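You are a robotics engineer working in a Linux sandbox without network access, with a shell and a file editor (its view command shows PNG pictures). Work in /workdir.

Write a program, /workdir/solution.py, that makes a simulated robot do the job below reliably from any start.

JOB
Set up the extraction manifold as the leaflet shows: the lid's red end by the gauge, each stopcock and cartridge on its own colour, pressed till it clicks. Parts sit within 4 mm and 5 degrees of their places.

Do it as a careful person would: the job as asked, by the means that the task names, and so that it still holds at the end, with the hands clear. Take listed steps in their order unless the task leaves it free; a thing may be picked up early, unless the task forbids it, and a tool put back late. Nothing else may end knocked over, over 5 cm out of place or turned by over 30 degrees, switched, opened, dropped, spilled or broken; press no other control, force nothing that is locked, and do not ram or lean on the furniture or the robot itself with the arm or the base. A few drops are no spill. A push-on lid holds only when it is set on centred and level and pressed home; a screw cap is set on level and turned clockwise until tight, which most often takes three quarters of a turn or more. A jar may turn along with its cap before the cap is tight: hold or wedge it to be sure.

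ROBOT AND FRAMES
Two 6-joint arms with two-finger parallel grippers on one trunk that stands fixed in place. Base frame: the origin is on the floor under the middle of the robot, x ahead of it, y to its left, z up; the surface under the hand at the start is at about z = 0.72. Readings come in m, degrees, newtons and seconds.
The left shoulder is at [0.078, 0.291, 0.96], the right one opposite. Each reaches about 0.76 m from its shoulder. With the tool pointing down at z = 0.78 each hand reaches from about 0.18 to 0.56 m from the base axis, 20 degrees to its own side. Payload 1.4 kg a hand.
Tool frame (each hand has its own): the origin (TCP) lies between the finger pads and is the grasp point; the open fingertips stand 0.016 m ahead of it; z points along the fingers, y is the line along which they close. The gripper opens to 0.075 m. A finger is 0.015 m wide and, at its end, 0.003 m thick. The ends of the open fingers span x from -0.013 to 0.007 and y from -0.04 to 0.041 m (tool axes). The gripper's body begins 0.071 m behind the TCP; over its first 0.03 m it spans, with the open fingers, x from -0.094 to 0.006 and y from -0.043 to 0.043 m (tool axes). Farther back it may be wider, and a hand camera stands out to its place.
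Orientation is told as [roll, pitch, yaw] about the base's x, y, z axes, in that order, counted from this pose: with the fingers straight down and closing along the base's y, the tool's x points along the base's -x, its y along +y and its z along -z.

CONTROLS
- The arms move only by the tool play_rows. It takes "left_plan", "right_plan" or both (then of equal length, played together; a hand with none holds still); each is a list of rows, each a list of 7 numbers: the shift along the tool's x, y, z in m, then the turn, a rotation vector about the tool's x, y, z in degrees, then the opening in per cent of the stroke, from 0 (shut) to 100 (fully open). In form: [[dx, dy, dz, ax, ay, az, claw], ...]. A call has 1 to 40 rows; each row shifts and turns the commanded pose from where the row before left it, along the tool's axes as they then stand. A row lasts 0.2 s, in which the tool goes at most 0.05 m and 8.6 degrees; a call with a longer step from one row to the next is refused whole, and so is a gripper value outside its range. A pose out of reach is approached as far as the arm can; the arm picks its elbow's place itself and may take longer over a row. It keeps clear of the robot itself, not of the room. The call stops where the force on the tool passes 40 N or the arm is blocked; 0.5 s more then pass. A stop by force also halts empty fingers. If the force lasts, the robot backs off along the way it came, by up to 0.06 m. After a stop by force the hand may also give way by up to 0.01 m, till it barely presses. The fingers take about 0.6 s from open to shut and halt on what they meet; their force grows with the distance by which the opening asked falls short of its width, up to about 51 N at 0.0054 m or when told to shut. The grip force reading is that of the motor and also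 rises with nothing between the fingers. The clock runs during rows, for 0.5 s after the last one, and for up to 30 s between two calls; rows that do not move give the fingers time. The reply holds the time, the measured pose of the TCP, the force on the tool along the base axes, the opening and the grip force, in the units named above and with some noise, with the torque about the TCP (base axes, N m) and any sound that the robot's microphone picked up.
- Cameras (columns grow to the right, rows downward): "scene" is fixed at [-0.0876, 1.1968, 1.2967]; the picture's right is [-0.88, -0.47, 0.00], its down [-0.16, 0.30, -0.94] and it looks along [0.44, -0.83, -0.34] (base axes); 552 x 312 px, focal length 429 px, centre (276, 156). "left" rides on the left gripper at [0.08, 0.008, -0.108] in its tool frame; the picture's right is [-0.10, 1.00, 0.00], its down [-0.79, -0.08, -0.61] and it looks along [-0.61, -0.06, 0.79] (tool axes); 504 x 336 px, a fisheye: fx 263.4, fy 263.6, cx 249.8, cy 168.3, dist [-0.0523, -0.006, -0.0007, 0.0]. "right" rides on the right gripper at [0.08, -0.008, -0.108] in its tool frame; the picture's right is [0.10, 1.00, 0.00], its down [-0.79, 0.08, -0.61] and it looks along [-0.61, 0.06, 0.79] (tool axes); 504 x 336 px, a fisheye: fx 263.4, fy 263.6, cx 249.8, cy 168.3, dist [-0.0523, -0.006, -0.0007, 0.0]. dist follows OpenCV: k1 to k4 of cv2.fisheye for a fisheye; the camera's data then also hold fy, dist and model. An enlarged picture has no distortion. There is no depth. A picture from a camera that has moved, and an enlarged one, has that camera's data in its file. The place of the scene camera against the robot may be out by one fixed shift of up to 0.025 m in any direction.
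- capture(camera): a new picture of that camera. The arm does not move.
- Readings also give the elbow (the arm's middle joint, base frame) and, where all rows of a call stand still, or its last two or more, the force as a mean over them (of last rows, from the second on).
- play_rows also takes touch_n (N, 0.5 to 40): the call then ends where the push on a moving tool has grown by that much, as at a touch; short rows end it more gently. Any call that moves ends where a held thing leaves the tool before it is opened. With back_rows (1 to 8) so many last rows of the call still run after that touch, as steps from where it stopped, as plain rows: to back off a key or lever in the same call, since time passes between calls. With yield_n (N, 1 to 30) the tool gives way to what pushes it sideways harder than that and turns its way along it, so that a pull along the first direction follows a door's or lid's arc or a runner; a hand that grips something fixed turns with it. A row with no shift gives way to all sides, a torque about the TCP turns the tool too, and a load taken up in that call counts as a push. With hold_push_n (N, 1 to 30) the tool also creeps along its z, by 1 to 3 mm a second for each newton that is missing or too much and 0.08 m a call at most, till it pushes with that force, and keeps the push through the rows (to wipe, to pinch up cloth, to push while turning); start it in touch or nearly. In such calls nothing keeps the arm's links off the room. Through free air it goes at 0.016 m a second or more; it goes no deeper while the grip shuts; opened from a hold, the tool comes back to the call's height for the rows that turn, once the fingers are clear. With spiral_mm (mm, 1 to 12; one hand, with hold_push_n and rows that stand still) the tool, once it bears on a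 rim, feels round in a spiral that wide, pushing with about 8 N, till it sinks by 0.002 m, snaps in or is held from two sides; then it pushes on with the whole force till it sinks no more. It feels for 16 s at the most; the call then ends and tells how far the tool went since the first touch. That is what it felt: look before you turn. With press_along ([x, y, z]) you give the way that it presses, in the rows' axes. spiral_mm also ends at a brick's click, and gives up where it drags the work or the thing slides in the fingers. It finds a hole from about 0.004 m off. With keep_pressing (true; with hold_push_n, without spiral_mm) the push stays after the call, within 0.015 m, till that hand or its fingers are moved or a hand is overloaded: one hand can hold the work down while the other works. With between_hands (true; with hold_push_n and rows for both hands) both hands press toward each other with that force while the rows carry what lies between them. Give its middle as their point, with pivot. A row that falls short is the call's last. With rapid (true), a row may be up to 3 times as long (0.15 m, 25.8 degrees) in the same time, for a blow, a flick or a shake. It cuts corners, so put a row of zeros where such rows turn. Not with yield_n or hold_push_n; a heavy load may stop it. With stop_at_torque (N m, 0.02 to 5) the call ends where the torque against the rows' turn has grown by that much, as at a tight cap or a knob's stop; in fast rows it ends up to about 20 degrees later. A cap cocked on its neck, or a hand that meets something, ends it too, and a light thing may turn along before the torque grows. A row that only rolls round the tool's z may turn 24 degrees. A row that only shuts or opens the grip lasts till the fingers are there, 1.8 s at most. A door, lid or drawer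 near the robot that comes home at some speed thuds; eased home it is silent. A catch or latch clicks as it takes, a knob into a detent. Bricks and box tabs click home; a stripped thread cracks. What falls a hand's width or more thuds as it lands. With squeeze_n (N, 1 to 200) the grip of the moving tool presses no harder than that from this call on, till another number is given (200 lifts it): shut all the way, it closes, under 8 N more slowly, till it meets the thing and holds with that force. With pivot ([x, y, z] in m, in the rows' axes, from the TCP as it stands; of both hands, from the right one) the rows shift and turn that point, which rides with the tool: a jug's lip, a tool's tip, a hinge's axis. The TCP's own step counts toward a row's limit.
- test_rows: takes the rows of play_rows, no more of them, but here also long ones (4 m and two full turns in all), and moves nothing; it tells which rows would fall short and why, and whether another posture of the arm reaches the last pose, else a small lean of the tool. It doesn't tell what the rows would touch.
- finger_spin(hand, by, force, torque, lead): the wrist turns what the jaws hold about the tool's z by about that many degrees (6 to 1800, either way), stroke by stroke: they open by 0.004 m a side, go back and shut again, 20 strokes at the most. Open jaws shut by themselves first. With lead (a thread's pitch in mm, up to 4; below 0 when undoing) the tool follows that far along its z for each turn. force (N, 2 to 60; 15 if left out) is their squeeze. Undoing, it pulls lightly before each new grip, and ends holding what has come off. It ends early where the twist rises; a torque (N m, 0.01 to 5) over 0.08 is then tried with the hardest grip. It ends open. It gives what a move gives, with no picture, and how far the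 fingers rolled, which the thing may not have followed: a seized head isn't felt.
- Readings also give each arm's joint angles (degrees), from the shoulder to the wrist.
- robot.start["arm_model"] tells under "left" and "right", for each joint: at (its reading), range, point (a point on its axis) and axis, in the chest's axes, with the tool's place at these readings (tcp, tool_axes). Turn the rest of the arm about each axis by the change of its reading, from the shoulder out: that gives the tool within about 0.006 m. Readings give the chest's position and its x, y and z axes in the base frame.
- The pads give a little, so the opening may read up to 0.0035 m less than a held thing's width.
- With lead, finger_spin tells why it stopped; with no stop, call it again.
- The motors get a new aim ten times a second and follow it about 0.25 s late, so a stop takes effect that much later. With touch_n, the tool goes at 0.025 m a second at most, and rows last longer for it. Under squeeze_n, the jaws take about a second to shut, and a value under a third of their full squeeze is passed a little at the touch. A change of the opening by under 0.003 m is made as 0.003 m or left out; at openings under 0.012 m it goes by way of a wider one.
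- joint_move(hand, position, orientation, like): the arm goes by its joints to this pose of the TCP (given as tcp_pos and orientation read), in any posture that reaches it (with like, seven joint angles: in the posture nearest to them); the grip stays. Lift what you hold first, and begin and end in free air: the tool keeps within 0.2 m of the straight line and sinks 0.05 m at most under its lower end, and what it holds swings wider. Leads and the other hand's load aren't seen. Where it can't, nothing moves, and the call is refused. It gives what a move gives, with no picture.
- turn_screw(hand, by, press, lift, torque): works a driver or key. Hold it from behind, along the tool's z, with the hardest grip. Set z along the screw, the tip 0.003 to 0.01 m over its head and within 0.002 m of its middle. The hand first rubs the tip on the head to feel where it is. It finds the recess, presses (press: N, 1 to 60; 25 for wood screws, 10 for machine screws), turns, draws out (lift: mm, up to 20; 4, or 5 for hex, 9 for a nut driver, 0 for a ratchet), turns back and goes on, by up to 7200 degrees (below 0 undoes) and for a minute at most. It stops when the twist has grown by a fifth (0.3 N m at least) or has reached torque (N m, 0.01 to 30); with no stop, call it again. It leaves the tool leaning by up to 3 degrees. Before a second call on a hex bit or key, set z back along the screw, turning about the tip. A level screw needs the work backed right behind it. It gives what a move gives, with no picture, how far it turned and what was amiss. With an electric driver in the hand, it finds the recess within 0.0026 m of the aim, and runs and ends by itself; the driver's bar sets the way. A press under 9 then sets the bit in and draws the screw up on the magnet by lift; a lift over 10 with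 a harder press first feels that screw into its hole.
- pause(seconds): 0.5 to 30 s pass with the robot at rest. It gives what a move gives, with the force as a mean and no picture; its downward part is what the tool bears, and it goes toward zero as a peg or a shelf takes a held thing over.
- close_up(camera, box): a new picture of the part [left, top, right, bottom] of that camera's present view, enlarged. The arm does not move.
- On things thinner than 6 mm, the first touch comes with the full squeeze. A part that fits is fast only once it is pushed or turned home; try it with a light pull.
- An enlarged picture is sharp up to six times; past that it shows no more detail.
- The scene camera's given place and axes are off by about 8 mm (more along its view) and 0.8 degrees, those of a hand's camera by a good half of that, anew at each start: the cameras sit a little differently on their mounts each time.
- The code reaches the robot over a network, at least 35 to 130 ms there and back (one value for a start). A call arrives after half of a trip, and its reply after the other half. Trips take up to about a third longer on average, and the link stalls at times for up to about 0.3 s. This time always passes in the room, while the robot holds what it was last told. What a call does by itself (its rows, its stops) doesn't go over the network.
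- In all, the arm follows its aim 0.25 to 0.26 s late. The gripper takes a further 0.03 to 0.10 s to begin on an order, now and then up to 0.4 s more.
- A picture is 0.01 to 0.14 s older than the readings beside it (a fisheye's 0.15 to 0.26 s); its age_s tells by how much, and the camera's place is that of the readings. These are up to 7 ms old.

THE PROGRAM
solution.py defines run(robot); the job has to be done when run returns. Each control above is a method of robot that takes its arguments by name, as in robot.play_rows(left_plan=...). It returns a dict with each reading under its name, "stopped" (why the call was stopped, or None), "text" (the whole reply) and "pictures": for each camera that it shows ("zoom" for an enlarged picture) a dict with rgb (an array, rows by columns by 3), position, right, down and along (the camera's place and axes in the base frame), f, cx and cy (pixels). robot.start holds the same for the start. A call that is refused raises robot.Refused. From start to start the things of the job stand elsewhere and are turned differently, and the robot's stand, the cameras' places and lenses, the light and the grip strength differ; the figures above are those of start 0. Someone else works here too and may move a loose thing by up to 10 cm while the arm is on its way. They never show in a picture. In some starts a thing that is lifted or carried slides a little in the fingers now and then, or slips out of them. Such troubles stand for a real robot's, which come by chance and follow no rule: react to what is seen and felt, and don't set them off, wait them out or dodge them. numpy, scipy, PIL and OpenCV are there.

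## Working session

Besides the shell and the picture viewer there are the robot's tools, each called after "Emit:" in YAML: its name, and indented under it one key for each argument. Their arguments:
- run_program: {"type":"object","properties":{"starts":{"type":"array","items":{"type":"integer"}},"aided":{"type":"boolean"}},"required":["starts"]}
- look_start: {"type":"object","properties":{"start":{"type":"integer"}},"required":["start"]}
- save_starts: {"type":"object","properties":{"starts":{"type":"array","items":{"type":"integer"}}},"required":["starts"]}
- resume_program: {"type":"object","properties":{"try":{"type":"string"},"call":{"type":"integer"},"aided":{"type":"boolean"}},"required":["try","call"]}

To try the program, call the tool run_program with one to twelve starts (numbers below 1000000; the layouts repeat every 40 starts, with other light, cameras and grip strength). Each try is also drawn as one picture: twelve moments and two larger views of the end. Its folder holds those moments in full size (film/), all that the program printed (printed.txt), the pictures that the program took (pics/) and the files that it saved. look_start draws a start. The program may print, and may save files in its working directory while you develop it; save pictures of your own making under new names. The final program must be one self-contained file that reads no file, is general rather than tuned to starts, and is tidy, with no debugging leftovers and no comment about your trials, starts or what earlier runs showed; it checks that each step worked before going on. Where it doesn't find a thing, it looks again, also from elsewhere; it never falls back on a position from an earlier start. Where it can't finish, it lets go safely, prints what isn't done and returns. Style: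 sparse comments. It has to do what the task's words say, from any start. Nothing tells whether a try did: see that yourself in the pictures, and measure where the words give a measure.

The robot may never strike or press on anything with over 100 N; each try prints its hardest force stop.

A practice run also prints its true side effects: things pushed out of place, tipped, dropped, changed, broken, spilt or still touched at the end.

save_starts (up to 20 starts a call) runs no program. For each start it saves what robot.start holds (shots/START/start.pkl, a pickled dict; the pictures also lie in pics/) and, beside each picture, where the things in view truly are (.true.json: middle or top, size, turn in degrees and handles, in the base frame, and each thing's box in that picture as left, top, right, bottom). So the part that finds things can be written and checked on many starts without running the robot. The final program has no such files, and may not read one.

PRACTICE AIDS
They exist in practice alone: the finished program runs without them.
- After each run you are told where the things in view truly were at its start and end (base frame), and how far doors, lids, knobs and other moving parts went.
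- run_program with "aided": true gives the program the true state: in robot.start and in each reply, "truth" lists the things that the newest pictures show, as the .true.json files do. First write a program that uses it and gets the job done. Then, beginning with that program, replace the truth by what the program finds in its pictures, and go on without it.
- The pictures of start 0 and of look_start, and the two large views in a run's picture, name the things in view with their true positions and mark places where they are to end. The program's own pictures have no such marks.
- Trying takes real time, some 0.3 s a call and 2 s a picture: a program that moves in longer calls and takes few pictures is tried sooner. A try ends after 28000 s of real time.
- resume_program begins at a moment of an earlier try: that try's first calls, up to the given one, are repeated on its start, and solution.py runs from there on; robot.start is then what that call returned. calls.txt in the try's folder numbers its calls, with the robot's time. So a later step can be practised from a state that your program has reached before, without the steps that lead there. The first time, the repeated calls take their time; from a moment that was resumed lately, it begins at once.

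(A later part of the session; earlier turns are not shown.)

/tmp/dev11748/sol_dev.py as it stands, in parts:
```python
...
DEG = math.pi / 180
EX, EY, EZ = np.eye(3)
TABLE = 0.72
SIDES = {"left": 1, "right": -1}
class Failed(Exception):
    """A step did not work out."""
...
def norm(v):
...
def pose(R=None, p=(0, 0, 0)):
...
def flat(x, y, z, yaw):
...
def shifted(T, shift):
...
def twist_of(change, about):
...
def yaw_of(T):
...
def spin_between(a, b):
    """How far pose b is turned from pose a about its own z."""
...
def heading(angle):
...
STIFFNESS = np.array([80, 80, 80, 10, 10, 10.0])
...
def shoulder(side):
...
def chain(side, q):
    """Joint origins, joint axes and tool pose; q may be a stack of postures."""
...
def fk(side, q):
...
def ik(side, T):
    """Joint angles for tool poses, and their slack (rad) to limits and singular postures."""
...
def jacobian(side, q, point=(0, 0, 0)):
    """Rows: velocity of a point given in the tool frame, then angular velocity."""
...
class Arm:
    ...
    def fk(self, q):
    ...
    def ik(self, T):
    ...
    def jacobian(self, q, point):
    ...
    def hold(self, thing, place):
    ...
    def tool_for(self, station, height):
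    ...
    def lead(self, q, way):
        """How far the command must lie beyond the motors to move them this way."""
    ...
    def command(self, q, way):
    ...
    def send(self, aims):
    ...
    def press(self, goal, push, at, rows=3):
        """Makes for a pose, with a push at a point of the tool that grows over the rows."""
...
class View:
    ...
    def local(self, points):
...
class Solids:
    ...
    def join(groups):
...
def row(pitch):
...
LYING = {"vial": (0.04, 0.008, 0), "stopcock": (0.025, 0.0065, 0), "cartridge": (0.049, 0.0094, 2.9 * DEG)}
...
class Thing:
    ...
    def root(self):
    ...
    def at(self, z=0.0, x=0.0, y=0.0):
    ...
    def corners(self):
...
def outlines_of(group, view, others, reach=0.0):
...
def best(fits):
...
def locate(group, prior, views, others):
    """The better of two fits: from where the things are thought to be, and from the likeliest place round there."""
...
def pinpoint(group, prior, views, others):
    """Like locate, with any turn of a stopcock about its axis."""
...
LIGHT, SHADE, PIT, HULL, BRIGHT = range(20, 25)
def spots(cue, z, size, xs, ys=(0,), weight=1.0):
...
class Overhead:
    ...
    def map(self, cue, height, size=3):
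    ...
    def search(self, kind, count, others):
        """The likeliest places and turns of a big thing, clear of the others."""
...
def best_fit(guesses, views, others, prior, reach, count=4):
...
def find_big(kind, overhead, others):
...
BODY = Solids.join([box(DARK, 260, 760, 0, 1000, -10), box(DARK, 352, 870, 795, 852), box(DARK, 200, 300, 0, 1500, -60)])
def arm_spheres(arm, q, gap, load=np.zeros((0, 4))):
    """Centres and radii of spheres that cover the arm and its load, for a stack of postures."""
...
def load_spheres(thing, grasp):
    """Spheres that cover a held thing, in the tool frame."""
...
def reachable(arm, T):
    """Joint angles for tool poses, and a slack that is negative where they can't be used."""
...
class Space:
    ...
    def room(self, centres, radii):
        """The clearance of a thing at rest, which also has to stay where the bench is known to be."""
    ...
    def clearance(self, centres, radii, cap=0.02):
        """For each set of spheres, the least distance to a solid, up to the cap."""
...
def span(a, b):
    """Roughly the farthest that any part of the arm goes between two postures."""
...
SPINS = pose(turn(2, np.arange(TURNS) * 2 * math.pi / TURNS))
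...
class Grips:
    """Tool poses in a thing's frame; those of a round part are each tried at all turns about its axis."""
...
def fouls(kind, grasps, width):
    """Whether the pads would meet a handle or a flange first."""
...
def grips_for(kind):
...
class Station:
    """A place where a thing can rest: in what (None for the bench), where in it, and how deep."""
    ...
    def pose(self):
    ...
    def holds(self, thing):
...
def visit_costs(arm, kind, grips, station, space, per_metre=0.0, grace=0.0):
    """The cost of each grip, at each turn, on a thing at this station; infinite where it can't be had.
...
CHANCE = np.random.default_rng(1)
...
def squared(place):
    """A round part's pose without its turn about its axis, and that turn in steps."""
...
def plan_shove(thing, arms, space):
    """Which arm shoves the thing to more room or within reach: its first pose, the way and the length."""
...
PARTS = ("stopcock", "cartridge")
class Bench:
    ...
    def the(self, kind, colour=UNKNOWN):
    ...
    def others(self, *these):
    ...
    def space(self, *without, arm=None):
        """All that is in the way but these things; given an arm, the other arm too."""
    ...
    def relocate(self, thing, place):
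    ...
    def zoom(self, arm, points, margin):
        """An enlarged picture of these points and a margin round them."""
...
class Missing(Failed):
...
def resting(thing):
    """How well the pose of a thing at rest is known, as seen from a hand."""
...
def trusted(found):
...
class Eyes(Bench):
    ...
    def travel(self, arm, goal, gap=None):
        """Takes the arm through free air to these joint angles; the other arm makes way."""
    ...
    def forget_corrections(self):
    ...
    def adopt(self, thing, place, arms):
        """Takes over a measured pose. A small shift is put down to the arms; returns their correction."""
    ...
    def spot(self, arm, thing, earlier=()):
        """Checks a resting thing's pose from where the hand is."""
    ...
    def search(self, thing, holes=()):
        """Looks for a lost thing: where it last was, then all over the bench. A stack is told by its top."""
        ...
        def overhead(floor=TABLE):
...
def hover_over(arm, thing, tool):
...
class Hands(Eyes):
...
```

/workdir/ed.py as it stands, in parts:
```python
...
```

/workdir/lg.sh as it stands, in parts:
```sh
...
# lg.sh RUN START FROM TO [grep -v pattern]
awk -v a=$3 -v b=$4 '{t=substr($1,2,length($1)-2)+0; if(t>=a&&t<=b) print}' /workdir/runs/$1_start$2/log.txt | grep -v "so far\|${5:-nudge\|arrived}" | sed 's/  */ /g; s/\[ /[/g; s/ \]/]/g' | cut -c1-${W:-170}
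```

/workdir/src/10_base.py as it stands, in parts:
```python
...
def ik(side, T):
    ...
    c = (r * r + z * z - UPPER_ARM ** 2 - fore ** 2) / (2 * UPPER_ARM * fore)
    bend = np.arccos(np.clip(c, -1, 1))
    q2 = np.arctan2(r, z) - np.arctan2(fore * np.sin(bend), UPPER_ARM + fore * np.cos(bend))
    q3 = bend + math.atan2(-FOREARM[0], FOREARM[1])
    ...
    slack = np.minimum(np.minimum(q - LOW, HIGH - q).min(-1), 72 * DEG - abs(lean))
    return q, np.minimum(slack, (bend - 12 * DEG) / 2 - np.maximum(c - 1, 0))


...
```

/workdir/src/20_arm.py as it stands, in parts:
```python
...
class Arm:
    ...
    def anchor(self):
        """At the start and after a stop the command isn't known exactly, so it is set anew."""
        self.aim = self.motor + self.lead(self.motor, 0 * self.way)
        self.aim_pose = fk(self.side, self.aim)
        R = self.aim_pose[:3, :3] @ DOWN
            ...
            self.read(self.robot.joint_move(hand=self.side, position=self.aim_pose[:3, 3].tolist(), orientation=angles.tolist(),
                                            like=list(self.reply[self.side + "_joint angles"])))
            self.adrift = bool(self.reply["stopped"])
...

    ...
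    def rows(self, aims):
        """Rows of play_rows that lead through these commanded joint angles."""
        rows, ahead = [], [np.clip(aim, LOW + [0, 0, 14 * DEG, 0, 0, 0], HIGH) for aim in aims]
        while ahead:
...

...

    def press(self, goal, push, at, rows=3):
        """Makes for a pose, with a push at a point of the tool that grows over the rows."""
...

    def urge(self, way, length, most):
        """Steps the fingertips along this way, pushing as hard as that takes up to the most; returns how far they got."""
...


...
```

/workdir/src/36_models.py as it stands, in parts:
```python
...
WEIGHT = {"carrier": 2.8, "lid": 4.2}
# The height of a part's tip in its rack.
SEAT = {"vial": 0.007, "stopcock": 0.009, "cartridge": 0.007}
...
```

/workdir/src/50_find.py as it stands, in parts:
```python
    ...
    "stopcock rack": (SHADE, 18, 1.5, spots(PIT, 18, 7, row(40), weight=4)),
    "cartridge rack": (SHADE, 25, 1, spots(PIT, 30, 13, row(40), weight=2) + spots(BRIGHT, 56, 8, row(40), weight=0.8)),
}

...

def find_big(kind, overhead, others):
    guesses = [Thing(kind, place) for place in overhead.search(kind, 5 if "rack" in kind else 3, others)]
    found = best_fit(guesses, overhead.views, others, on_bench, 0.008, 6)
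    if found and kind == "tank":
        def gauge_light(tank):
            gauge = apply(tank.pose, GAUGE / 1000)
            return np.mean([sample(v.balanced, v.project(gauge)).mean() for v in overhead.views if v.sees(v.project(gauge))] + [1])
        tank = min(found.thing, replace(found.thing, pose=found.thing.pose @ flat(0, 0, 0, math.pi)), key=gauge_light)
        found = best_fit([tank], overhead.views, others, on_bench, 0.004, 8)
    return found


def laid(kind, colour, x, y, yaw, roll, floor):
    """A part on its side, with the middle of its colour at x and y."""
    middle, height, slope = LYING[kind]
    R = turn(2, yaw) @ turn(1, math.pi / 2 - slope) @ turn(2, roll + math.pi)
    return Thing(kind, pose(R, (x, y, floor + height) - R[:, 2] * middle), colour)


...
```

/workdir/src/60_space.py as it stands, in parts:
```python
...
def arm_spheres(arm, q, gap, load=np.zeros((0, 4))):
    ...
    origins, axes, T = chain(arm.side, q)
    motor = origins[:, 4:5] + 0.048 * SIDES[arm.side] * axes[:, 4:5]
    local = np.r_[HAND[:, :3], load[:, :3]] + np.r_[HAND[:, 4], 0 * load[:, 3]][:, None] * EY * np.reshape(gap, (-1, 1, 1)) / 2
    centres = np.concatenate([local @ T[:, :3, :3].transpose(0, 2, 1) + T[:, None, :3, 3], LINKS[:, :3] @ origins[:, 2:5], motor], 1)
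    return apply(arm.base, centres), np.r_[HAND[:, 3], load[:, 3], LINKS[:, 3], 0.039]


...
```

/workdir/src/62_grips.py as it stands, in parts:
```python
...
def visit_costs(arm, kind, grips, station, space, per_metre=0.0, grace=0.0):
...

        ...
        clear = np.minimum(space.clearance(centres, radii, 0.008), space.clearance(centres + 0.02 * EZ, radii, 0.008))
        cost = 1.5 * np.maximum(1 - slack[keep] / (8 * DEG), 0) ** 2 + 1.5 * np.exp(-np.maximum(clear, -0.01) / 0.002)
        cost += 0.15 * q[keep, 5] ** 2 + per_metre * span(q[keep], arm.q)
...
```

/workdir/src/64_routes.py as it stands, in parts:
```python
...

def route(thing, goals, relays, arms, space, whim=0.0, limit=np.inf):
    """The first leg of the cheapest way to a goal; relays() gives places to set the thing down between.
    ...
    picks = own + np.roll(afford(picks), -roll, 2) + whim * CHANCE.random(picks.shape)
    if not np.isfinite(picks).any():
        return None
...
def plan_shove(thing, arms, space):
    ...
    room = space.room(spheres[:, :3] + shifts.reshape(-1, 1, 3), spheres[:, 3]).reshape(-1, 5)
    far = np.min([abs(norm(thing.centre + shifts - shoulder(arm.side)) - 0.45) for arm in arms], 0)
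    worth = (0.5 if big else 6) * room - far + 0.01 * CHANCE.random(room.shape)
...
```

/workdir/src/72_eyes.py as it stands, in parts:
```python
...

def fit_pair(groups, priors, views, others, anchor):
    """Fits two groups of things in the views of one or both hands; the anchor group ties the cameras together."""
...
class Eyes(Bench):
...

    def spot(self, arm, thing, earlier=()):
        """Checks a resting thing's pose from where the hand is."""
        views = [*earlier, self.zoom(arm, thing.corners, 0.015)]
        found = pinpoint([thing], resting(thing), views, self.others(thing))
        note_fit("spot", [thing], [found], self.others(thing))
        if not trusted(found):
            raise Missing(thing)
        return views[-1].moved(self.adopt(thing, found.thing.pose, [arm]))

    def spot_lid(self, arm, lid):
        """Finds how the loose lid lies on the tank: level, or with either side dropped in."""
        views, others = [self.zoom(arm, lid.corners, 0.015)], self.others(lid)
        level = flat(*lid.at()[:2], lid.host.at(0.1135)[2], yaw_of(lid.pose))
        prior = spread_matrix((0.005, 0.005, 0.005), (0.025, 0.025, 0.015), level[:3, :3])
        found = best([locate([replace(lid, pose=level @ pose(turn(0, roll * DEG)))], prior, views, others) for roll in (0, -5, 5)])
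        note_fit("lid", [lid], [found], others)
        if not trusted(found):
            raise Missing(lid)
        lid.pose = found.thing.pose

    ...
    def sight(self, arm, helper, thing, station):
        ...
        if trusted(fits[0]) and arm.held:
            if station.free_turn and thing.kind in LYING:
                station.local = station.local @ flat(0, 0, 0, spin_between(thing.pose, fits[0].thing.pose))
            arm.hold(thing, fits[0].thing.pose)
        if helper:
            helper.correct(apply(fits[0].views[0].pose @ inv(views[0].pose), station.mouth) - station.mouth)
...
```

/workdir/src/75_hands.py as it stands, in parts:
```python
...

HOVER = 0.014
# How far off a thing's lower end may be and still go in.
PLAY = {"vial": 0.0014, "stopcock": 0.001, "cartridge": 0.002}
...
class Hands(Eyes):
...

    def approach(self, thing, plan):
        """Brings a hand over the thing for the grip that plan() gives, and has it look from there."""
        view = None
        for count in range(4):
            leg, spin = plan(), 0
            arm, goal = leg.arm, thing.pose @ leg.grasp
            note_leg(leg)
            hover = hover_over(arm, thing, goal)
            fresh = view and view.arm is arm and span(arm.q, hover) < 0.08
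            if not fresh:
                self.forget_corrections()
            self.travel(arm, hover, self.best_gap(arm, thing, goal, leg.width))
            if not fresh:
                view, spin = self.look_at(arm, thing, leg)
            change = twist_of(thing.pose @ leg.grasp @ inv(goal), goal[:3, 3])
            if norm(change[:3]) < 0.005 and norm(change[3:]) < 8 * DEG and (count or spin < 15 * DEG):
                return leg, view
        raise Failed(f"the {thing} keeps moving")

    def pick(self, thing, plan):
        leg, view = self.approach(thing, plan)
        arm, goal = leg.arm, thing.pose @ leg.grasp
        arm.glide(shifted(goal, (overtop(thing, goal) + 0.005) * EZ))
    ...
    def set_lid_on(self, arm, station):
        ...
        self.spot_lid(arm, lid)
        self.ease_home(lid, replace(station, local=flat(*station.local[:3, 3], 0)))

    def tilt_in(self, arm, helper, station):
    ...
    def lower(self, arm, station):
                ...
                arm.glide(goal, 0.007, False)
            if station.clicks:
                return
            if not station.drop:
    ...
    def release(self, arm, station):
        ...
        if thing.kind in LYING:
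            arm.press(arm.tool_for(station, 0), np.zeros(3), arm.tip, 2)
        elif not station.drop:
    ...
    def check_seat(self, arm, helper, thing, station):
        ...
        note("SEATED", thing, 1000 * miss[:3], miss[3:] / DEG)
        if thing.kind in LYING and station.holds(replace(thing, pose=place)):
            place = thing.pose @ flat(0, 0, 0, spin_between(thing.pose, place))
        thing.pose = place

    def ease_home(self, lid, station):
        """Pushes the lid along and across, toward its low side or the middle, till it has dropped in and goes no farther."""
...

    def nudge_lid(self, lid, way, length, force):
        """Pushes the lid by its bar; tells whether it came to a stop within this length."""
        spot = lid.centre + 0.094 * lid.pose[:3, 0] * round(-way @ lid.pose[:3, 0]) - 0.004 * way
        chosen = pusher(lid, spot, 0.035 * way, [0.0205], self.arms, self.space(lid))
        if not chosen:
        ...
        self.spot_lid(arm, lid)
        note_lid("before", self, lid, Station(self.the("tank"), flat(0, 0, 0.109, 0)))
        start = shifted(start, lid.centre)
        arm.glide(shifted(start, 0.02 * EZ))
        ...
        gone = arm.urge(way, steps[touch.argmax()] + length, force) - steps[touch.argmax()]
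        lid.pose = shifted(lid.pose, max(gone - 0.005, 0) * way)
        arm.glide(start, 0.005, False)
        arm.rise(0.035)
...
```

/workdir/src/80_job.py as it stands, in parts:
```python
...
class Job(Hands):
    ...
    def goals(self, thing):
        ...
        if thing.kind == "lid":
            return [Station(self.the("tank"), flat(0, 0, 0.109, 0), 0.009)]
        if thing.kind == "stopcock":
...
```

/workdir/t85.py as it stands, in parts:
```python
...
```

```bash
cd /workdir && ./lg.sh 022 12 1148 1262 | grep  "leg\|aimed\|TROUBLE\|shut" | head -22; python3 t85.py 022_start12 1160 1168 | cut -c1-130; python3 t102.py 022_start12 1160;  ./lg.sh 022 46 1248 1300 | grep  "leg\|aimed\|TROUBLE\|shut"; python3 t85.py 022_start46 1257 1270 | cut -c1-130;
```

```text
[1148] leg left 7.462 tilt -60 [9.84 7.55 57.23] w0.015 to yellow stopcock [0.5 0.12 0.88]
[1162] aimed 3 [-0.81 -0.56] [0.99 -0.81 -0.01]
[1164] aimed 1 [1.01 0.3] [1.21 -1.3 0.14]
[1167] TROUBLE the fingers landed on something [0.44 -0.11 0.73]
[1185] leg right 9.435 tilt 80 [11.36 6.56 49.94] w0.015 to None [0.27 -0.05 0.73]
[1198] aimed 2 [0.26 0.68] [-0.19 -0.62 0.48]
[1201] aimed 2 [9.93 7.86] [2.25 -2.83 0.12]
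[1203] TROUBLE the fingers landed on something [0.44 -0.11 0.73]
[1214] leg right 11 tilt 80 [12.12 5.02 49.94] w0.015 to yellow stopcock [0.5 0.12 0.88]
[1223] aimed 3 [0.9 1.55] [0.28 0.1 0.06]
[1226] aimed 2 [5.55 11.51] [4.25 -0.2 0.24]
[1229] TROUBLE the fingers landed on something [0.44 -0.11 0.73]
[1240] leg right 10.51 tilt 80 [11.36 6.56 49.94] w0.015 to yellow stopcock [0.5 0.12 0.88]
[1243] leg left 9.441 tilt -60 [10.74 6.2 57.23] w0.015 to yellow stopcock [0.5 0.12 0.88]
[1256] aimed 3 [0.42 0.63] [0.6 -0.11 0.31]
[1258] aimed 1 [-0.03 0.09] [0.66 0.22 0.25]
[1262] shut 0.0137 [-4.61 0. -4.3] 0.2246
1160 l nudge [ 44.  59.  67.  29.  75. -10.] lag [-0.2  1.8 -0.8 -1.7 -0.8 -0.4] [-6.  5.  2.] 
1161 l nudge [44. 59. 67. 29. 75. -9.] lag [-0.2  1.8 -0.8 -1.7 -1.4  0.9] [-6.  6.  2.] 
1162 l nudge [44. 59. 67. 29. 74. -9.] lag [-0.1  1.8 -0.8 -1.6 -1.2  0.7] [-4.  4.  2.] 
1164 l follow [43. 59. 67. 28. 73. -9.] lag [ 0.1  3.5  1.3 -3.2  0.6  0.3] [-1.  1.  7.] 
1164 l nudge [44. 59. 67. 26. 74. -9.] lag [ 0.5  3.5  0.9 -1.2  2.4  0.2] [1. 0. 8.] 
1167 l follow [44. 60. 67. 26. 74. -9.] lag [ 0.2  5.1  0.5 -0.7  1.   0. ] [-5.  7. 12.] 
[1258] aimed 3 [-1.88 -7.63] [-1.53 1.9 0.75]
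[1262] aimed 2 [-4.07 -12.65] [-3.11 2.49 0.41]
[1266] TROUBLE the fingers landed on something [0.51 -0.09 0.76]
[1268] TROUBLE a pose is out of the arm's reach [0.51 -0.09 0.76]
[1286] leg right 9.346 tilt -42 [-6.46 -2.68 54.51] w0.015 to cartridge rack [0.51 -0.09 0.73]
[1293] aimed 0 [-0.07 0.78] [1.93 0.37 -0.16]
[1297] aimed 2 [-0.8 0.03] [0.38 0.61 0.86]
[1300] shut 0.0135 [-0.65 -0. 0.78] 0.2717
1258 l nudge [  54.   84.   19.   67.  128. -101.] lag [-0.2  3.6 -3.2  1.7 -4.3 -1.2] [-2.  3.  4.] 
1260 l follow [  54.   86.   16.   65.  130. -101.] lag [-0.2  1.9  3.4 -2.2 -3.2 -0.7] [-2.  1.  7.] 
1260 l nudge [  54.   87.   14.   66.  130. -101.] lag [-0.1  0.7 -2.2  1.3 -6.8 -0.7] [-0.  0.  5.] 
1262 l nudge [  54.   87.   14.   67.  129. -101.] lag [-0.   0.6 -3.4  2.1 -6.4 -0.7] [-1.  0.  4.] 
1264 l follow [  54.   88.   15.   65.  132. -101.] lag [-0.5  4.2 -0.9  2.1 -3.7 -0.5] [-3.  0.  8.] 
1264 l nudge [  54.   88.   15.   65.  133. -101.] lag [-0.6  4.7  0.7  2.3 -4.3 -0.5] [-3.  0. 10.] 
1266 l nudge [  54.   87.   17.   64.  133. -101.] lag [-0.7  5.6 -1.3  3.6 -4.8 -0.5] [-3.  1. 10.] 
1267 l follow [  54.   86.   14.   66.  133. -101.] lag [-0.4 -1.4  0.9 -0.3 -0.9 -0.4] [ 0.  0. -1.] 
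1268 l None [  54.   76.   17.   66.  133. -102.] lag  [ 1. -1. -2.] 
```

```bash
cd /workdir && ./lg.sh 022 46 1200 1260 | grep  "leg\|TROUBLE\|travel\|fit"|head; n=$(./lg.sh 022 12 1148 1232 | grep -o "fit[0-9]* spot" | cut -c4-6 | tr '\n' ' '); echo $n; python3 mont.py v/b.png 5 0.6 $(for k in $n; do ls runs/022_start12/f${k}_spot* | tail -1; done) 
```

```text
[1201] fit140 spot orange cartridge q0.83 [-0.29 5.49 2.77] [-0.07 -0.67 -1.36]
[1203] fit141 spot orange cartridge q0.79 0.83/332 0.77/340 [0.32 0.27 0.68] [0.02 -0.11 0.16]
[1213] fit142 hold orange cartridge q0.73 [-0.99 0.32 -0.58] [-0.02 0.61 0.31]
[1213] travel left 27 [11.77 49.98 57.48 60.73 49.06 106.62]
[1220] travel right 13 [29.34 12.74 104.84 16.08 82.38 74.88]
[1224] fit143 sight orange cartridge q0.75 0.80/236 0.71/212 [-0.06 0.06 0.12] [0.05 0.02 0.03]
[1224] fit143 sight lid q0.74 0.81/193 0.69/224 [-0.12 0.05 0.88] [-0.24 -0.34 -0.45]
[1226] fit144 sight orange cartridge q0.75 0.83/238 0.68/212 [0.11 -0.05 0.02] [-0.08 -0.18 0.09]
[1226] fit144 sight lid q0.70 0.83/154 0.64/270 [0.44 0.39 -0.52] [0.3 -0.12 0.24]
[1238] leg left 3.253 tilt -42 [-4.95 4.95 54.51] w0.015 to yellow stopcock [0.54 0.08 0.88]
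132 133 135 136 138 139
```

View /workdir/v/a.png

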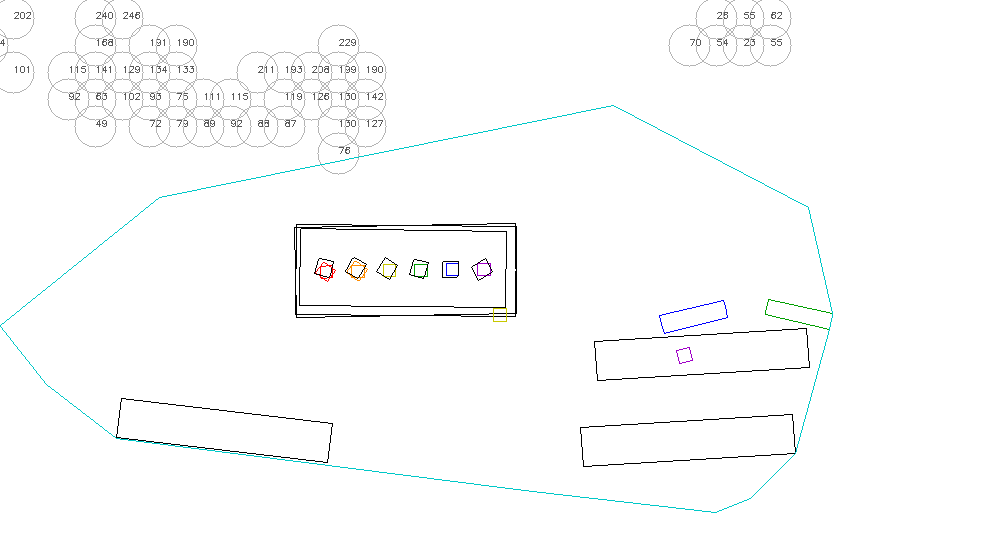

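View /workdir/v/b.png

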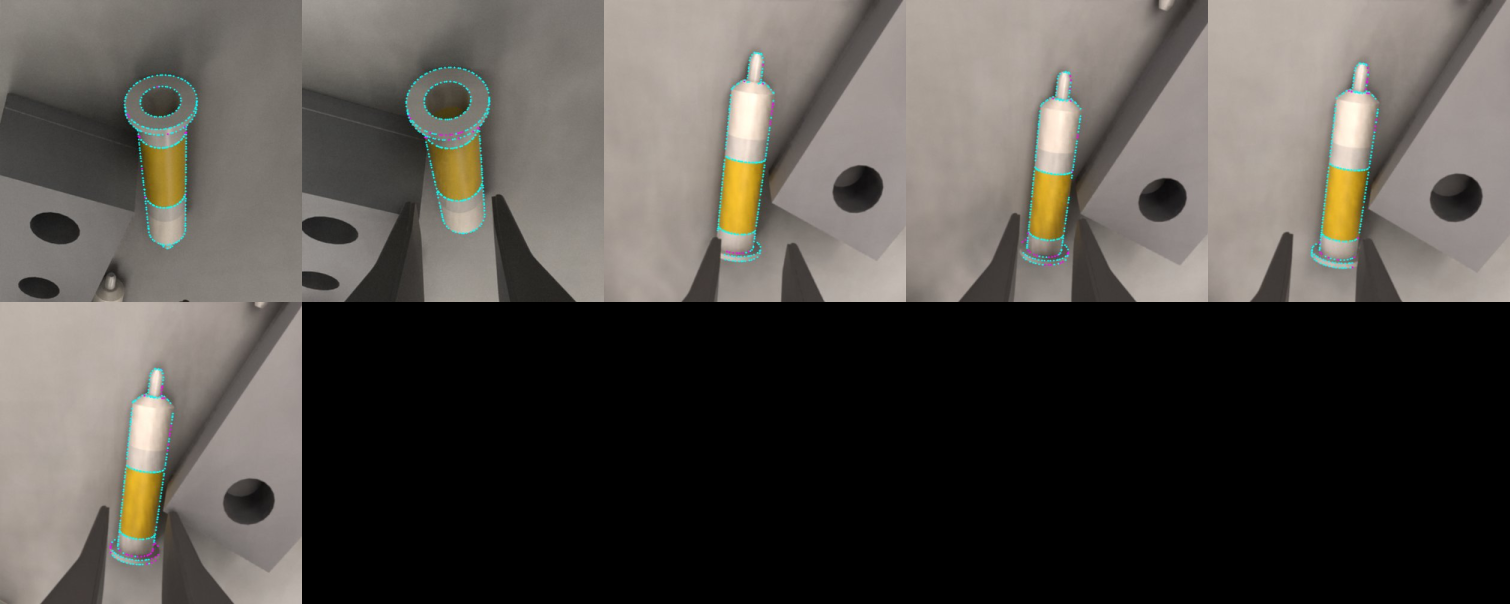

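```bash
cd /workdir && grep -h "leant" runs/0[12]*/log.txt | wc -l; grep "leant" runs/0[12]*/log.txt | sed 's/runs\///; s/\/log.txt//' | awk '{k=$1; sub(/:.*/,"",k); if(!(k in s)){s[k]=1; print}}' | cut -c1-100; ./lg.sh 022 17 938 957 | grep "leg\|travel\|SAYS"; python3 t85.py 022_start17 950 957 | cut -c1-130; grep -B12 -m1 leant runs/022_start14/log.txt | sed 's/  */ /g' | grep "leg\|travel\|SAYS\|seat"; python3 t102.py 022_start17 950
```

```text
20
013_start7:[562] SAYS the right forearm leant on something, up to 8 N
017_start0:[515] SAYS the left forearm leant on something, up to 22 N
018_start2:[1409] SAYS the right forearm leant on something, up to 16 N
022_start14:[1452] SAYS the left forearm leant on something, up to 8 N
022_start17:[955] SAYS the left forearm leant on something, up to 5 N
[944] leg left 3.059 tilt 70 [7.37 -9.61 37.88] w0.013 to lid [0.54 0.06 0.85]
[944] travel left 14 [28.67 46.57 91.31 53.96 72.44 56.94]
[948] leg left 5.069 tilt 70 [12.01 -1.58 40.38] w0.013 to lid [0.54 0.06 0.85]
[948] travel left 3 [27.52 46.01 92.59 54.82 73.42 58.23]
[955] SAYS the left forearm leant on something, up to 5 N
[956] SAYS the left forearm leant on something, up to 10 N
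[956] SAYS stopped in row 2 (left hand): the arm was blocked (forearm on something outside); the commanded pose is now the measured one
951 l follow [27. 49. 94. 51. 72. 56.] lag [ 0.3  1.2  0.4 -0.3  0.4  0.7] [1. 1. 3.] 
953 l follow [27. 51. 94. 49. 72. 56.] lag [ 0.1  1.4  0.7 -1.2  0.2  0.3] [-1.  1.  3.] 
954 l nudge [28. 51. 94. 48. 72. 56.] lag [ 0.3  1.4  0.6 -1.1  0.2  0.2] [-0.  0.  4.] 
955 l follow [28. 51. 94. 48. 72. 56.] lag [ 0.1  2.4  0.3 -0.5  0.1  0.1] [-2.  2.  4.] 
956 l grip [27. 51. 94. 48. 72. 56.] lag [ 0.5  2.5  0.6 -0.6  0.5  0.2] [ 2.  0. -0.] stopped in row 2 (left hand): 
[1436] SAYS stopped in row 4 (left hand): the arm was blocked; the commanded pose is now the measured one
[1440] SAYS stopped in row 7 (left hand): the arm was blocked; the commanded pose is now the measured one
[1443] seat 10.13 None 62.22 0
[1443] travel left 23 [33.53 70.58 52.15 73.75 88.65 2.71]
[1452] SAYS the left forearm leant on something, up to 8 N
```

View /workdir/v/a.png

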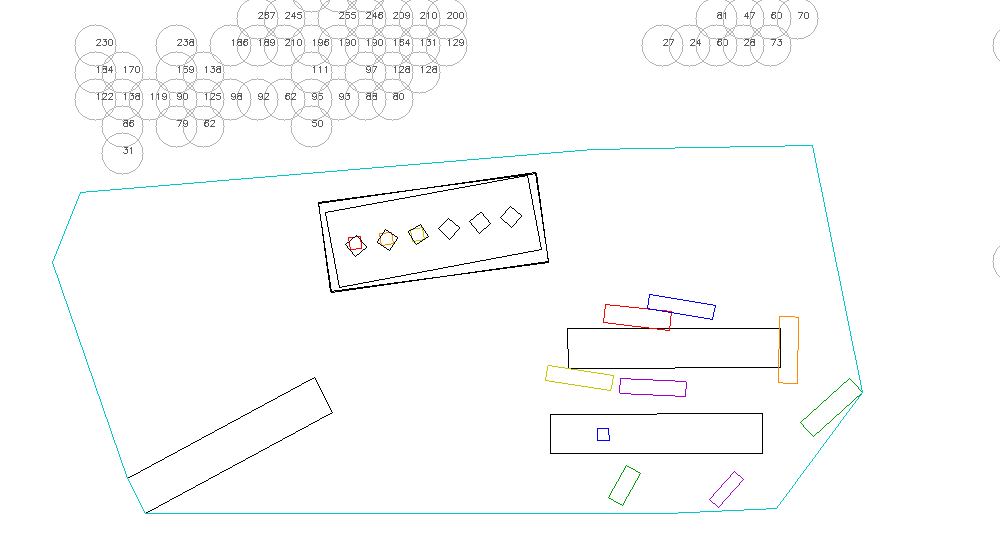

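```bash
cd /workdir && cat > t107.py <<'E'
from t99 import *
for d,t in (('013_start7',562),('017_start0',515),('018_start2',1409),('022_start14',1452),('022_start17',955)):
    d='runs/'+d
    try: M=moves(d)
    except Exception as e: print(d,e); continue
    m=min(M,key=lambda m:abs(m['t']-t)); o,ax,T=chain(m['side'],m['motor'])
    print(d,m['side'],np.round(m['motor']/DEG),'elbow',o[2],'j4',o[3],'j5',o[4],'tcp',T[:3,3])
    cps=sorted(glob.glob(d+'/cp_*.pkl'),key=lambda s:float(s.split('_')[-1][:-4]))
    try:
        J=restore(None,[c for c in cps if float(c.split('_')[-1][:-4])<=t][-1]); a=J.arms[m['side']=='right']
        C,r=arm_spheres(a,m['motor'][None],0.02)
        for name,sp in ('body',Space([BODY])),('things',Space([t.hull for t in J.things])),('posts',Space(J.posts)):
            print('   ',name,np.round([1000*sp.clearance(C[:,k:k+1],r[k:k+1],0.2)[0] for k in range(len(r)-9,len(r))]))
    except Exception as e: print(e)
E
python3 t107.py
```

```text
runs/013_start7 right [-25.  59.  93.  54.  34.  58.] elbow [ 0.28 -0.41  1.09] j4 [ 0.43 -0.48  0.9 ] j5 [ 0.4  -0.46  0.84] tcp [ 0.43 -0.3   0.79]
    body [200. 200. 200. 181. 200. 200. 196. 156. 200.]
    things [169. 179. 176. 172. 200. 200. 200. 200. 188.]
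    posts [200. 200. 200. 200. 200. 200. 200. 200. 200.]
runs/017_start0 left [ 16.  37. 129.  12.  58.  80.] elbow [0.23 0.25 1.17] j4 [0.34 0.22 0.95] j5 [0.35 0.22 0.87] tcp [0.31 0.1  0.75]
    body [124. 115.  87. 124. 146. 148. 130. 131. 179.]
    things [ 73.  87.  90.  17.  72. 138. 200. 200.  -5.]
    posts [200. 200. 200. 200. 200. 200. 200. 200. 200.]
runs/018_start2 left [-26. -22. 112.  76.  89.  -1.] elbow [-0.01  0.27  1.21] j4 [0.21 0.37 1.26] j5 [0.23 0.38 1.19] tcp [0.22 0.38 1.02]
    body [127. 114.  78. 170. 200. 179. 133.  87. 200.]
    things [200. 200. 200. 200. 200. 200. 200. 200. 200.]
    posts [200. 200. 200. 200. 200. 200. 200. 200. 200.]
runs/022_start14 left [32. 72. 52. 74. 89.  2.] elbow [0.29 0.16 1.04] j4 [0.49 0.03 0.96] j5 [0.47 0.04 0.89] tcp [0.39 0.09 0.74]
    body [200. 192. 145. 200. 200. 200. 200. 156. 200.]
    things [102. 108. 101.  40.  73. 130. 180. 200.   8.]
    posts [200. 200. 200. 200. 200. 200. 200. 200. 195.]
runs/022_start17 left [28. 51. 94. 48. 72. 56.] elbow [0.26 0.2  1.13] j4 [0.43 0.11 0.96] j5 [0.41 0.12 0.89] tcp [0.32 0.07 0.75]
    body [152. 133.  88. 188. 200. 200. 175. 138. 200.]
    things [134. 156. 140.  39.  78. 138. 194. 200.  11.]
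    posts [200. 200. 200. 200. 200. 200. 200. 200. 191.]
```

```bash
cd /workdir && cp -r src src_022 && cat > e1.py <<'E'
from ed import *
# --- kinematics: never command a stretched elbow
sub('10',"    bend = np.arccos(np.clip(c, -1, 1))\n","    bend = np.arccos(np.clip(c, -1, math.cos(9 * DEG)))\n")
sub('10',"(bend - 12 * DEG) / 2 - np.maximum(c - 1, 0))","(np.arccos(np.clip(c, -1, 1)) - 12 * DEG) / 2 - np.maximum(c - 1, 0))")
sub('20',"LOW + [0, 0, 14 * DEG, 0, 0, 0]","LOW + [0, 0, 18 * DEG, 0, 0, 0]")
between('20',"        self.aim = self.motor + self.lead(self.motor, 0 * self.way)\n","        self.aim_pose = fk",
"""        q = self.motor if self.motor[2] > 20 * DEG else ik(self.side, fk(self.side, self.motor))[0]
        self.aim = q + self.lead(q, 0 * self.way)
""")
sub('20','''like=list(self.reply[self.side + "_joint angles"])))''','''like=np.insert(q / DEG, 2, 0).tolist()))''')
between('20',"    def press(self","    def urge",'''    def press(self, goal, push, at, rows=3, keen=1):
        """Makes for a pose, with a push at a point of the tool that grows over the rows; if keen, against the joints' friction."""
        q = self.ik(goal)[0]
        self.way = np.where(abs(q - self.q) > 0.1 * DEG, np.sign(q - self.q), self.way)
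        aim = self.command(q, keen * self.way) + push @ self.jacobian(q, at)[:3] / STIFFNESS
        return self.send([*np.linspace(self.aim, aim, rows + 1)[1:], aim])

''')
sub('75',"arm.press(arm.tool_for(station, 0), np.zeros(3), arm.tip, 2)","arm.press(arm.tool_for(station, 0), -1.5 * EZ, arm.tip, 2, keen=0)")
# --- gauge end, more candidates
between('50',"def find_big","def laid",'''def find_big(kind, overhead, others):
    found = None
    for count, place in enumerate(overhead.search(kind, 12, others)):
        if count < 4 or not found or found.quality < 0.45:
            found = best(filter(None, [found, best_fit([Thing(kind, place)], overhead.views, others, on_bench, 0.008, 6)]))
    if found and kind == "tank":
        ends = [best_fit([Thing(kind, found.thing.pose @ flat(0, 0, 0, yaw))], overhead.views, others, on_bench, 0.004, 8) for yaw in (0, math.pi)]
        found = max(filter(None, ends), key=lambda end: end.quality + 0.3 * gauge_quality(end), default=None)
    return found


def gauge_quality(found):
    """How well the tank's gauge and hose barb show where the fit has them."""
    scores = [score for view in found.views for o in outlines_of([found.thing], view, [], 0.002) for score in o.scores()[(o.k > 0) & (o.k < 4)]]
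    return sum(scores) / (len(scores) + 10)


''')
sub('50',"spots(BRIGHT, 56, 8, row(40), weight=0.8)),","spots(BRIGHT, 56, 8, row(40), weight=0.8)\n                       + spots(BRIGHT, 56, 8, row(40)[1:] - 20, weight=-0.6)),")
# --- clearance
sub('60',"0.048 * SIDES[arm.side] * axes[:, 4:5]","0.055 * SIDES[arm.side] * axes[:, 4:5]")
sub('60',"LINKS[:, 3], 0.039]","LINKS[:, 3], 0.047]")
sub('62',"""        cost = 1.5 * np.maximum(1 - slack[keep]""","""        if kind in LYING:
            # No neighbour may stand between the fingers.
            clear = np.minimum(clear, space.clearance(*arm_spheres(arm, q[keep], 0), 0.008))
        cost = 1.5 * np.maximum(1 - slack[keep]""")
sub('62',"""        if station.clicks:
""","""        if kind in LYING and not grace:
            cost += 3 * np.maximum(1 - (np.minimum(q, above)[keep, 2] - 32 * DEG) / (10 * DEG), 0) ** 2
        if station.clicks:
""")
# --- routes
between('64',"def route(","    if not np.isfinite(picks).any():",'''def own_costs(kind):
    """What each grip costs in itself, at each turn about the thing's axis."""
    grips = grips_for(kind)
    foul = kind in LYING and fouls(kind, grips.spins @ grips.pose[:, None], grips.width[:, None])
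    return np.where(foul, np.inf, grips.cost[:, None])


def pick_costs(thing, arms, space):
    """What it costs each arm to get each grip on the thing where it is."""
    here, roll = squared(thing.pose) if thing.kind in LYING else (thing.pose, 0)
    return np.roll([visit_costs(arm, thing.kind, grips_for(thing.kind), Station(None, here, thing.depth), space, 0.3) for arm in arms], -roll, 2)


def route(thing, goals, relays, arms, space, whim=0.0, limit=np.inf):
    """The first leg of the cheapest way to a goal; relays() gives places to set the thing down between.

    Whim adds that much chance to the costs, so that a grip that failed is not tried for ever.
    No pick may cost more than the limit, the grip's own cost apart."""
    kind, grips, own = thing.kind, grips_for(thing.kind), own_costs(thing.kind)
    turns = len(grips.spins)

    def afford(costs):
        return np.where(costs < limit + whim, costs, np.inf)

    picks = own + afford(pick_costs(thing, arms, space)) + whim * CHANCE.random((len(arms), *own.shape))
''')
sub('64',"def own_costs","@cache\ndef own_costs")
between('64',"    far = np.min(","        chosen = pusher",'''    away = np.min([norm(thing.centre + shifts - shoulder(arm.side)) for arm in arms], 0)
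    worth = (0.5 * room if big else 6 * room - 5 * np.maximum(away - 0.55, 0)) - abs(away - 0.45) + 0.01 * CHANCE.random(room.shape)
    worth[np.minimum.accumulate(room, 1) < np.minimum(room[:, :1], 0.012) - 0.001] = -np.inf
    for i, k in np.argwhere(np.isfinite(worth[:, 1:]) & (not big)) + (0, 1):
        moved = thing.moved(pose(None, shifts[i, k]))
        worth[i, k] += 0.03 * max(8 - (own_costs(thing.kind) + pick_costs(moved, arms, space)).min(), 0)
    better = worth > worth[:, :1] + 0.012
    for i, k in np.argwhere(better)[np.argsort(-worth[better])]:
''')
# --- eyes
between('72',"    def spot(self","    def spot_lid",'''    def spot(self, arm, thing, earlier=()):
        """Checks a resting thing's pose from where the hand is, and that of a rack that it lies close to."""
        views = [*earlier, self.zoom(arm, thing.corners, 0.015)]
        found = pinpoint([thing], resting(thing), views, self.others(thing))
        note_fit("spot", [thing], [found], self.others(thing))
        if not trusted(found) or miscoloured(found, self.others(thing)):
            raise Missing(thing)
        view = views[-1].moved(self.adopt(thing, found.thing.pose, [arm]))
        for rack in (t for t in self.others(thing) if "rack" in t.kind and thing.kind in LYING and not thing.host):
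            if Space([rack.hull]).clearance(thing.corners[None], np.zeros(8))[0] < 0.015:
                found = locate([rack], resting(rack), [view], self.others(rack))
                note_fit("rack", [rack], [found], self.others(rack))
                if found.quality > 0.5:
                    self.relocate(rack, found.thing.pose)
        return view

''')
sub('72',"def fit_pair(",'''def miscoloured(found, others):
    """Whether a part of another colour suits the pictures much better."""
    def worth(colour):
        guess = replace(found.thing, colour=colour)
        return sum(o.scores().sum() for view in found.views for o in outlines_of([guess], view, others, 0.002))

    return found.thing.kind in PARTS and found.quality < 0.7 and max(map(worth, range(6))) > 1.4 * worth(found.thing.colour)


def fit_pair(''')
sub('72',"""            raise Missing(lid)
        lid.pose = found.thing.pose""","""            raise Missing(lid)
        self.relocate(lid, found.thing.pose)""")
sub('72',"""            if station.free_turn and thing.kind in LYING:
                station.local = station.local @ flat(0, 0, 0, spin_between(thing.pose, fits[0].thing.pose))
            arm.hold(thing, fits[0].thing.pose)
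""","""            spin = flat(0, 0, 0, spin_between(thing.pose, fits[0].thing.pose))
            arm.hold(thing, fits[0].thing.pose)
            if thing.kind in LYING and (station.free_turn or reachable(arm, arm.tool_for(station, station.depth))[1] < -3 * DEG):
                station.local = station.local @ spin
""")
# --- hands
between('75',"    def approach(","        raise Failed(f\"the {thing} keeps",'''    def approach(self, thing, plan):
        """Brings a hand over the thing for the grip that plan() gives, and has it look from there."""
        def cost():
            grips = Grips(leg.grasp[None], np.array([leg.width]), 0, SPINS[:1])
            return visit_costs(arm, thing.kind, grips, Station(None, thing.pose, thing.depth), self.space(thing), 0, 1).min()

        view = None
        for count in range(4):
            leg, spin = plan(), 0
            arm, goal = leg.arm, thing.pose @ leg.grasp
            note_leg(leg)
            hover, planned = hover_over(arm, thing, goal), cost()
            fresh = view and view.arm is arm and span(arm.q, hover) < 0.08
            if not fresh:
                self.forget_corrections()
            self.travel(arm, hover, self.best_gap(arm, thing, goal, leg.width))
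            if not fresh:
                view, spin = self.look_at(arm, thing, leg)
            change = twist_of(thing.pose @ leg.grasp @ inv(goal), goal[:3, 3])
            if norm(change[:3]) < 0.005 and norm(change[3:]) < 8 * DEG and (count or spin < 15 * DEG) and cost() <= planned + 1.5:
                return leg, view
''')
sub('75',"        self.ease_home(lid, replace(station, local=flat(*station.local[:3, 3], 0)))\n","        self.ease_home(lid)\n")
sub('75',"""        if thing.kind in LYING and station.holds(replace(thing, pose=place)):
            place = thing.pose @ flat(0, 0, 0, spin_between(thing.pose, place))
        thing.pose = place
""","""        if thing.kind not in LYING or not station.holds(replace(thing, pose=place)):
            thing.pose = place
""")
between('75',"    def ease_home(","    def nudge_lid",'''    def lid_miss(self, lid):
        """How the lid is shifted and turned from lying level in the tank."""
        return twist_of(inv(flat(*lid.host.at(LID_SEAT), yaw_of(lid.host.pose))) @ lid.pose, np.zeros(3))

    def seat_lid(self, lid):
        tank = lid.host
        self.relocate(lid, flat(*lid.at()[:2], TABLE + LID_SEAT, yaw_of(lid.pose)))
        level = flat(*lid.at()[:2], TABLE, yaw_of(lid.pose))
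        self.relocate(lid, tank.pose @ inv(level) @ lid.pose)
        self.relocate(tank, level)
        lid.fast = True

    def ease_home(self, lid):
        """Pushes the lid along and across, toward its low side or the middle, till it lies level and goes no farther."""
        axis, stops = 0, 0
        for count in range(7):
            off = self.lid_miss(lid)
            high_side = off[:2] + (-0.12 * off[4], 0.15 * off[3])
            way = -math.copysign(1, high_side[axis]) * heading(yaw_of(lid.pose) + axis * math.pi / 2)
            stopped = self.nudge_lid(lid, way, abs(off[axis]) + 0.015, 5 + count / 2)
            axis, stops = (1 - axis, stops + 1) if stopped else (axis, 0)
            off = self.lid_miss(lid)
            note("LID", stopped, 1000 * off[:3], off[3:] / DEG)
            if stops >= 2 and norm(off[:3]) < 0.018 and abs(off[3]) < 3.2 * DEG and abs(off[4]) < (0.9 + 0.15 * count) * DEG:
                self.seat_lid(lid)
                return
        raise Failed("the lid did not drop in")

''')
sub('75',"""        note_lid("before", self, lid, Station(self.the("tank"), flat(0, 0, 0.109, 0)))\n""","")
sub('75',"        lid.pose = shifted(lid.pose, max(gone - 0.005, 0) * way)\n","        self.relocate(lid, shifted(lid.pose, max(gone - 0.005, 0) * way))\n")
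sub('75',"HOVER = 0.014\n","HOVER = 0.014\n")
sub('36',"# The height of a part's tip","LID_SEAT = 0.109\n# The height of a part's tip")
sub('80','flat(0, 0, 0.109, 0), 0.009)]','flat(0, 0, LID_SEAT, 0), 0.009)]')
E
PYTHONPATH=/workdir python3 e1.py && python3 t103.py | tail -13
```

```text
[-1.  0.]  -4.3 right  -11.9 -      -16.8 -     
[-0.94 -0.34]  -7.9 left   -18.3 -      -17.3 -     
[-0.77 -0.64] -10.6 left   -18.8 left   -18.3 -     
[-0.5  -0.87] -11.1 -      -19.3 -      -19.3 -     
[-0.17 -0.98] -10.4 -      -19.8 -      -19.8 -     
[ 0.17 -0.98]  -7.9 -      -18.7 -      -11.2 -     
[ 0.5  -0.87]  -3.5 -      -10.9 -        2.7 -     
[ 0.77 -0.64]   1.3 -       -1.3 -       10.7 -     
[ 0.94 -0.34]   6.5 -        9.2 -       21.8 -     
[0.]
right [-0.34  0.94  0.  ] 0.02 [ 0.25  0.43 -0.87] 2.3458251953125
   left 0 inf
   right 0 infTraceback (most recent call last):
  File "/workdir/t103.py", line 25, in <module>
    t0=time.time(); arm,start,way,L=plan_shove(t,J.arms,sp); print(arm.side,way,L,start[:3,2],time.time()-t0)
                                    ~~~~~~~~~~^^^^^^^^^^^^^
  File "<string>", line 18, in plan_shove
sol_dev.Stuck: the yellow cartridge can't be reached
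```

```bash
cd /workdir && cat > t108.py <<'E'
from dev import *
cp=sorted(glob.glob(f'runs/022_start15/cp_*.pkl'),key=lambda s:float(s.split('_')[-1][:-4]))
J=restore(None,cp[-1])
t=J.the('cartridge',2); sp=J.space(t); spheres=load_spheres(t,inv(t.pose))
print('      '+' '.join(f'{y*1000:5.0f}' for y in np.arange(0.06,-0.061,-0.015)))
for x in np.arange(0.03,-0.1,-0.015):
    o=[]
    for y in np.arange(0.06,-0.061,-0.015):
        room=sp.room(spheres[None,:,:3]+(x,y,0),spheres[:,3])[0]
        c=pick_costs(t.moved(pose(None,(x,y,0))),J.arms,sp)+own_costs('cartridge')
        o.append('    #' if room<-0.001 else f'{c.min():5.1f}')
    print(f'{x*1000:5.0f}',*o)
r=J.the('cartridge rack')
for sh in (0.015,0.03,0.04):
  for way in (-r.pose[:3,0],r.pose[:3,1],-r.pose[:3,1]):
    s2=Space([BODY,r.moved(pose(None,sh*way)).hull]+[u.hull for u in J.others(t,r)])
    print(sh,way,(pick_costs(t,J.arms,s2)+own_costs('cartridge')).min())
for drop in ('cartridge rack','tank'):
    s2=Space([BODY]+[u.hull for u in J.others(t) if u.root.kind!=drop]); print('without',drop,(pick_costs(t,J.arms,s2)+own_costs('cartridge')).min((1,2)))
E
python3 t108.py
```

```text
         60    45    30    15     0   -15   -30   -45   -60
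   30   inf   inf   inf   inf   8.8   inf     #   0.7   0.7
   15   inf   inf   inf   inf   inf     #     #     #     #
    0     #     #   inf   inf   inf     #     #     #     #
  -15     #     #   inf   inf     #     #     #     #     #
  -30     #     #   6.2   4.7     #     #     #     #     #
  -45     #   inf   3.4     #     #     #     #     #     #
  -60     #   inf   3.3     #     #     #     #     #     #
  -75     #   4.8   3.3     #     #     #     #     #     #
  -90   4.0   3.6   3.3   0.9   0.7     #     #     #     #
0.015 [-0.47 -0.88 -0.  ] 4.764456665978209
0.015 [-0.88  0.47  0.  ] inf
0.015 [ 0.88 -0.47 -0.  ] inf
0.03 [-0.47 -0.88 -0.  ] 3.8398081785522638
0.03 [-0.88  0.47  0.  ] 4.327072775826231
0.03 [ 0.88 -0.47 -0.  ] 4.986067834947736
0.04 [-0.47 -0.88 -0.  ] 3.8398081785522638
0.04 [-0.88  0.47  0.  ] 4.327072775826231
0.04 [ 0.88 -0.47 -0.  ] 4.107604233034724
without cartridge rack [3.84 4.08]
without tank [2.66  inf]
```

```bash
cd /workdir && PYTHONPATH=/workdir python3 - <<'E'
from ed import *
sub('64',"np.minimum(room[:, :1], 0.012) - 0.001] = -np.inf","np.minimum(room[:, :1], 0.012 if big else 0.003) - 0.001] = -np.inf")
E
cat > t109.py <<'E'
from dev import *
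cp=sorted(glob.glob(f'runs/022_start15/cp_*.pkl'),key=lambda s:float(s.split('_')[-1][:-4]))
J=restore(None,cp[-1])
t=J.the('cartridge',2); sp=J.space(t); p0=t.pose
for trial in range(3):
  t.pose=p0
  for k in range(5):
    try: arm,start,way,L=plan_shove(t,J.arms,sp)
    except Stuck: print('stuck'); break
    t.pose=shifted(t.pose,way*(L-0.005)); c=(pick_costs(t,J.arms,sp)+own_costs('cartridge')).min()
    print(arm.side,way,L,c)
    if c<6: break
E
python3 t109.py
```

```text
right [-0.34  0.94  0.  ] 0.02 inf
stuck
right [-0.34  0.94  0.  ] 0.02 inf
stuck
right [-0.34  0.94  0.  ] 0.02 inf
stuck
```

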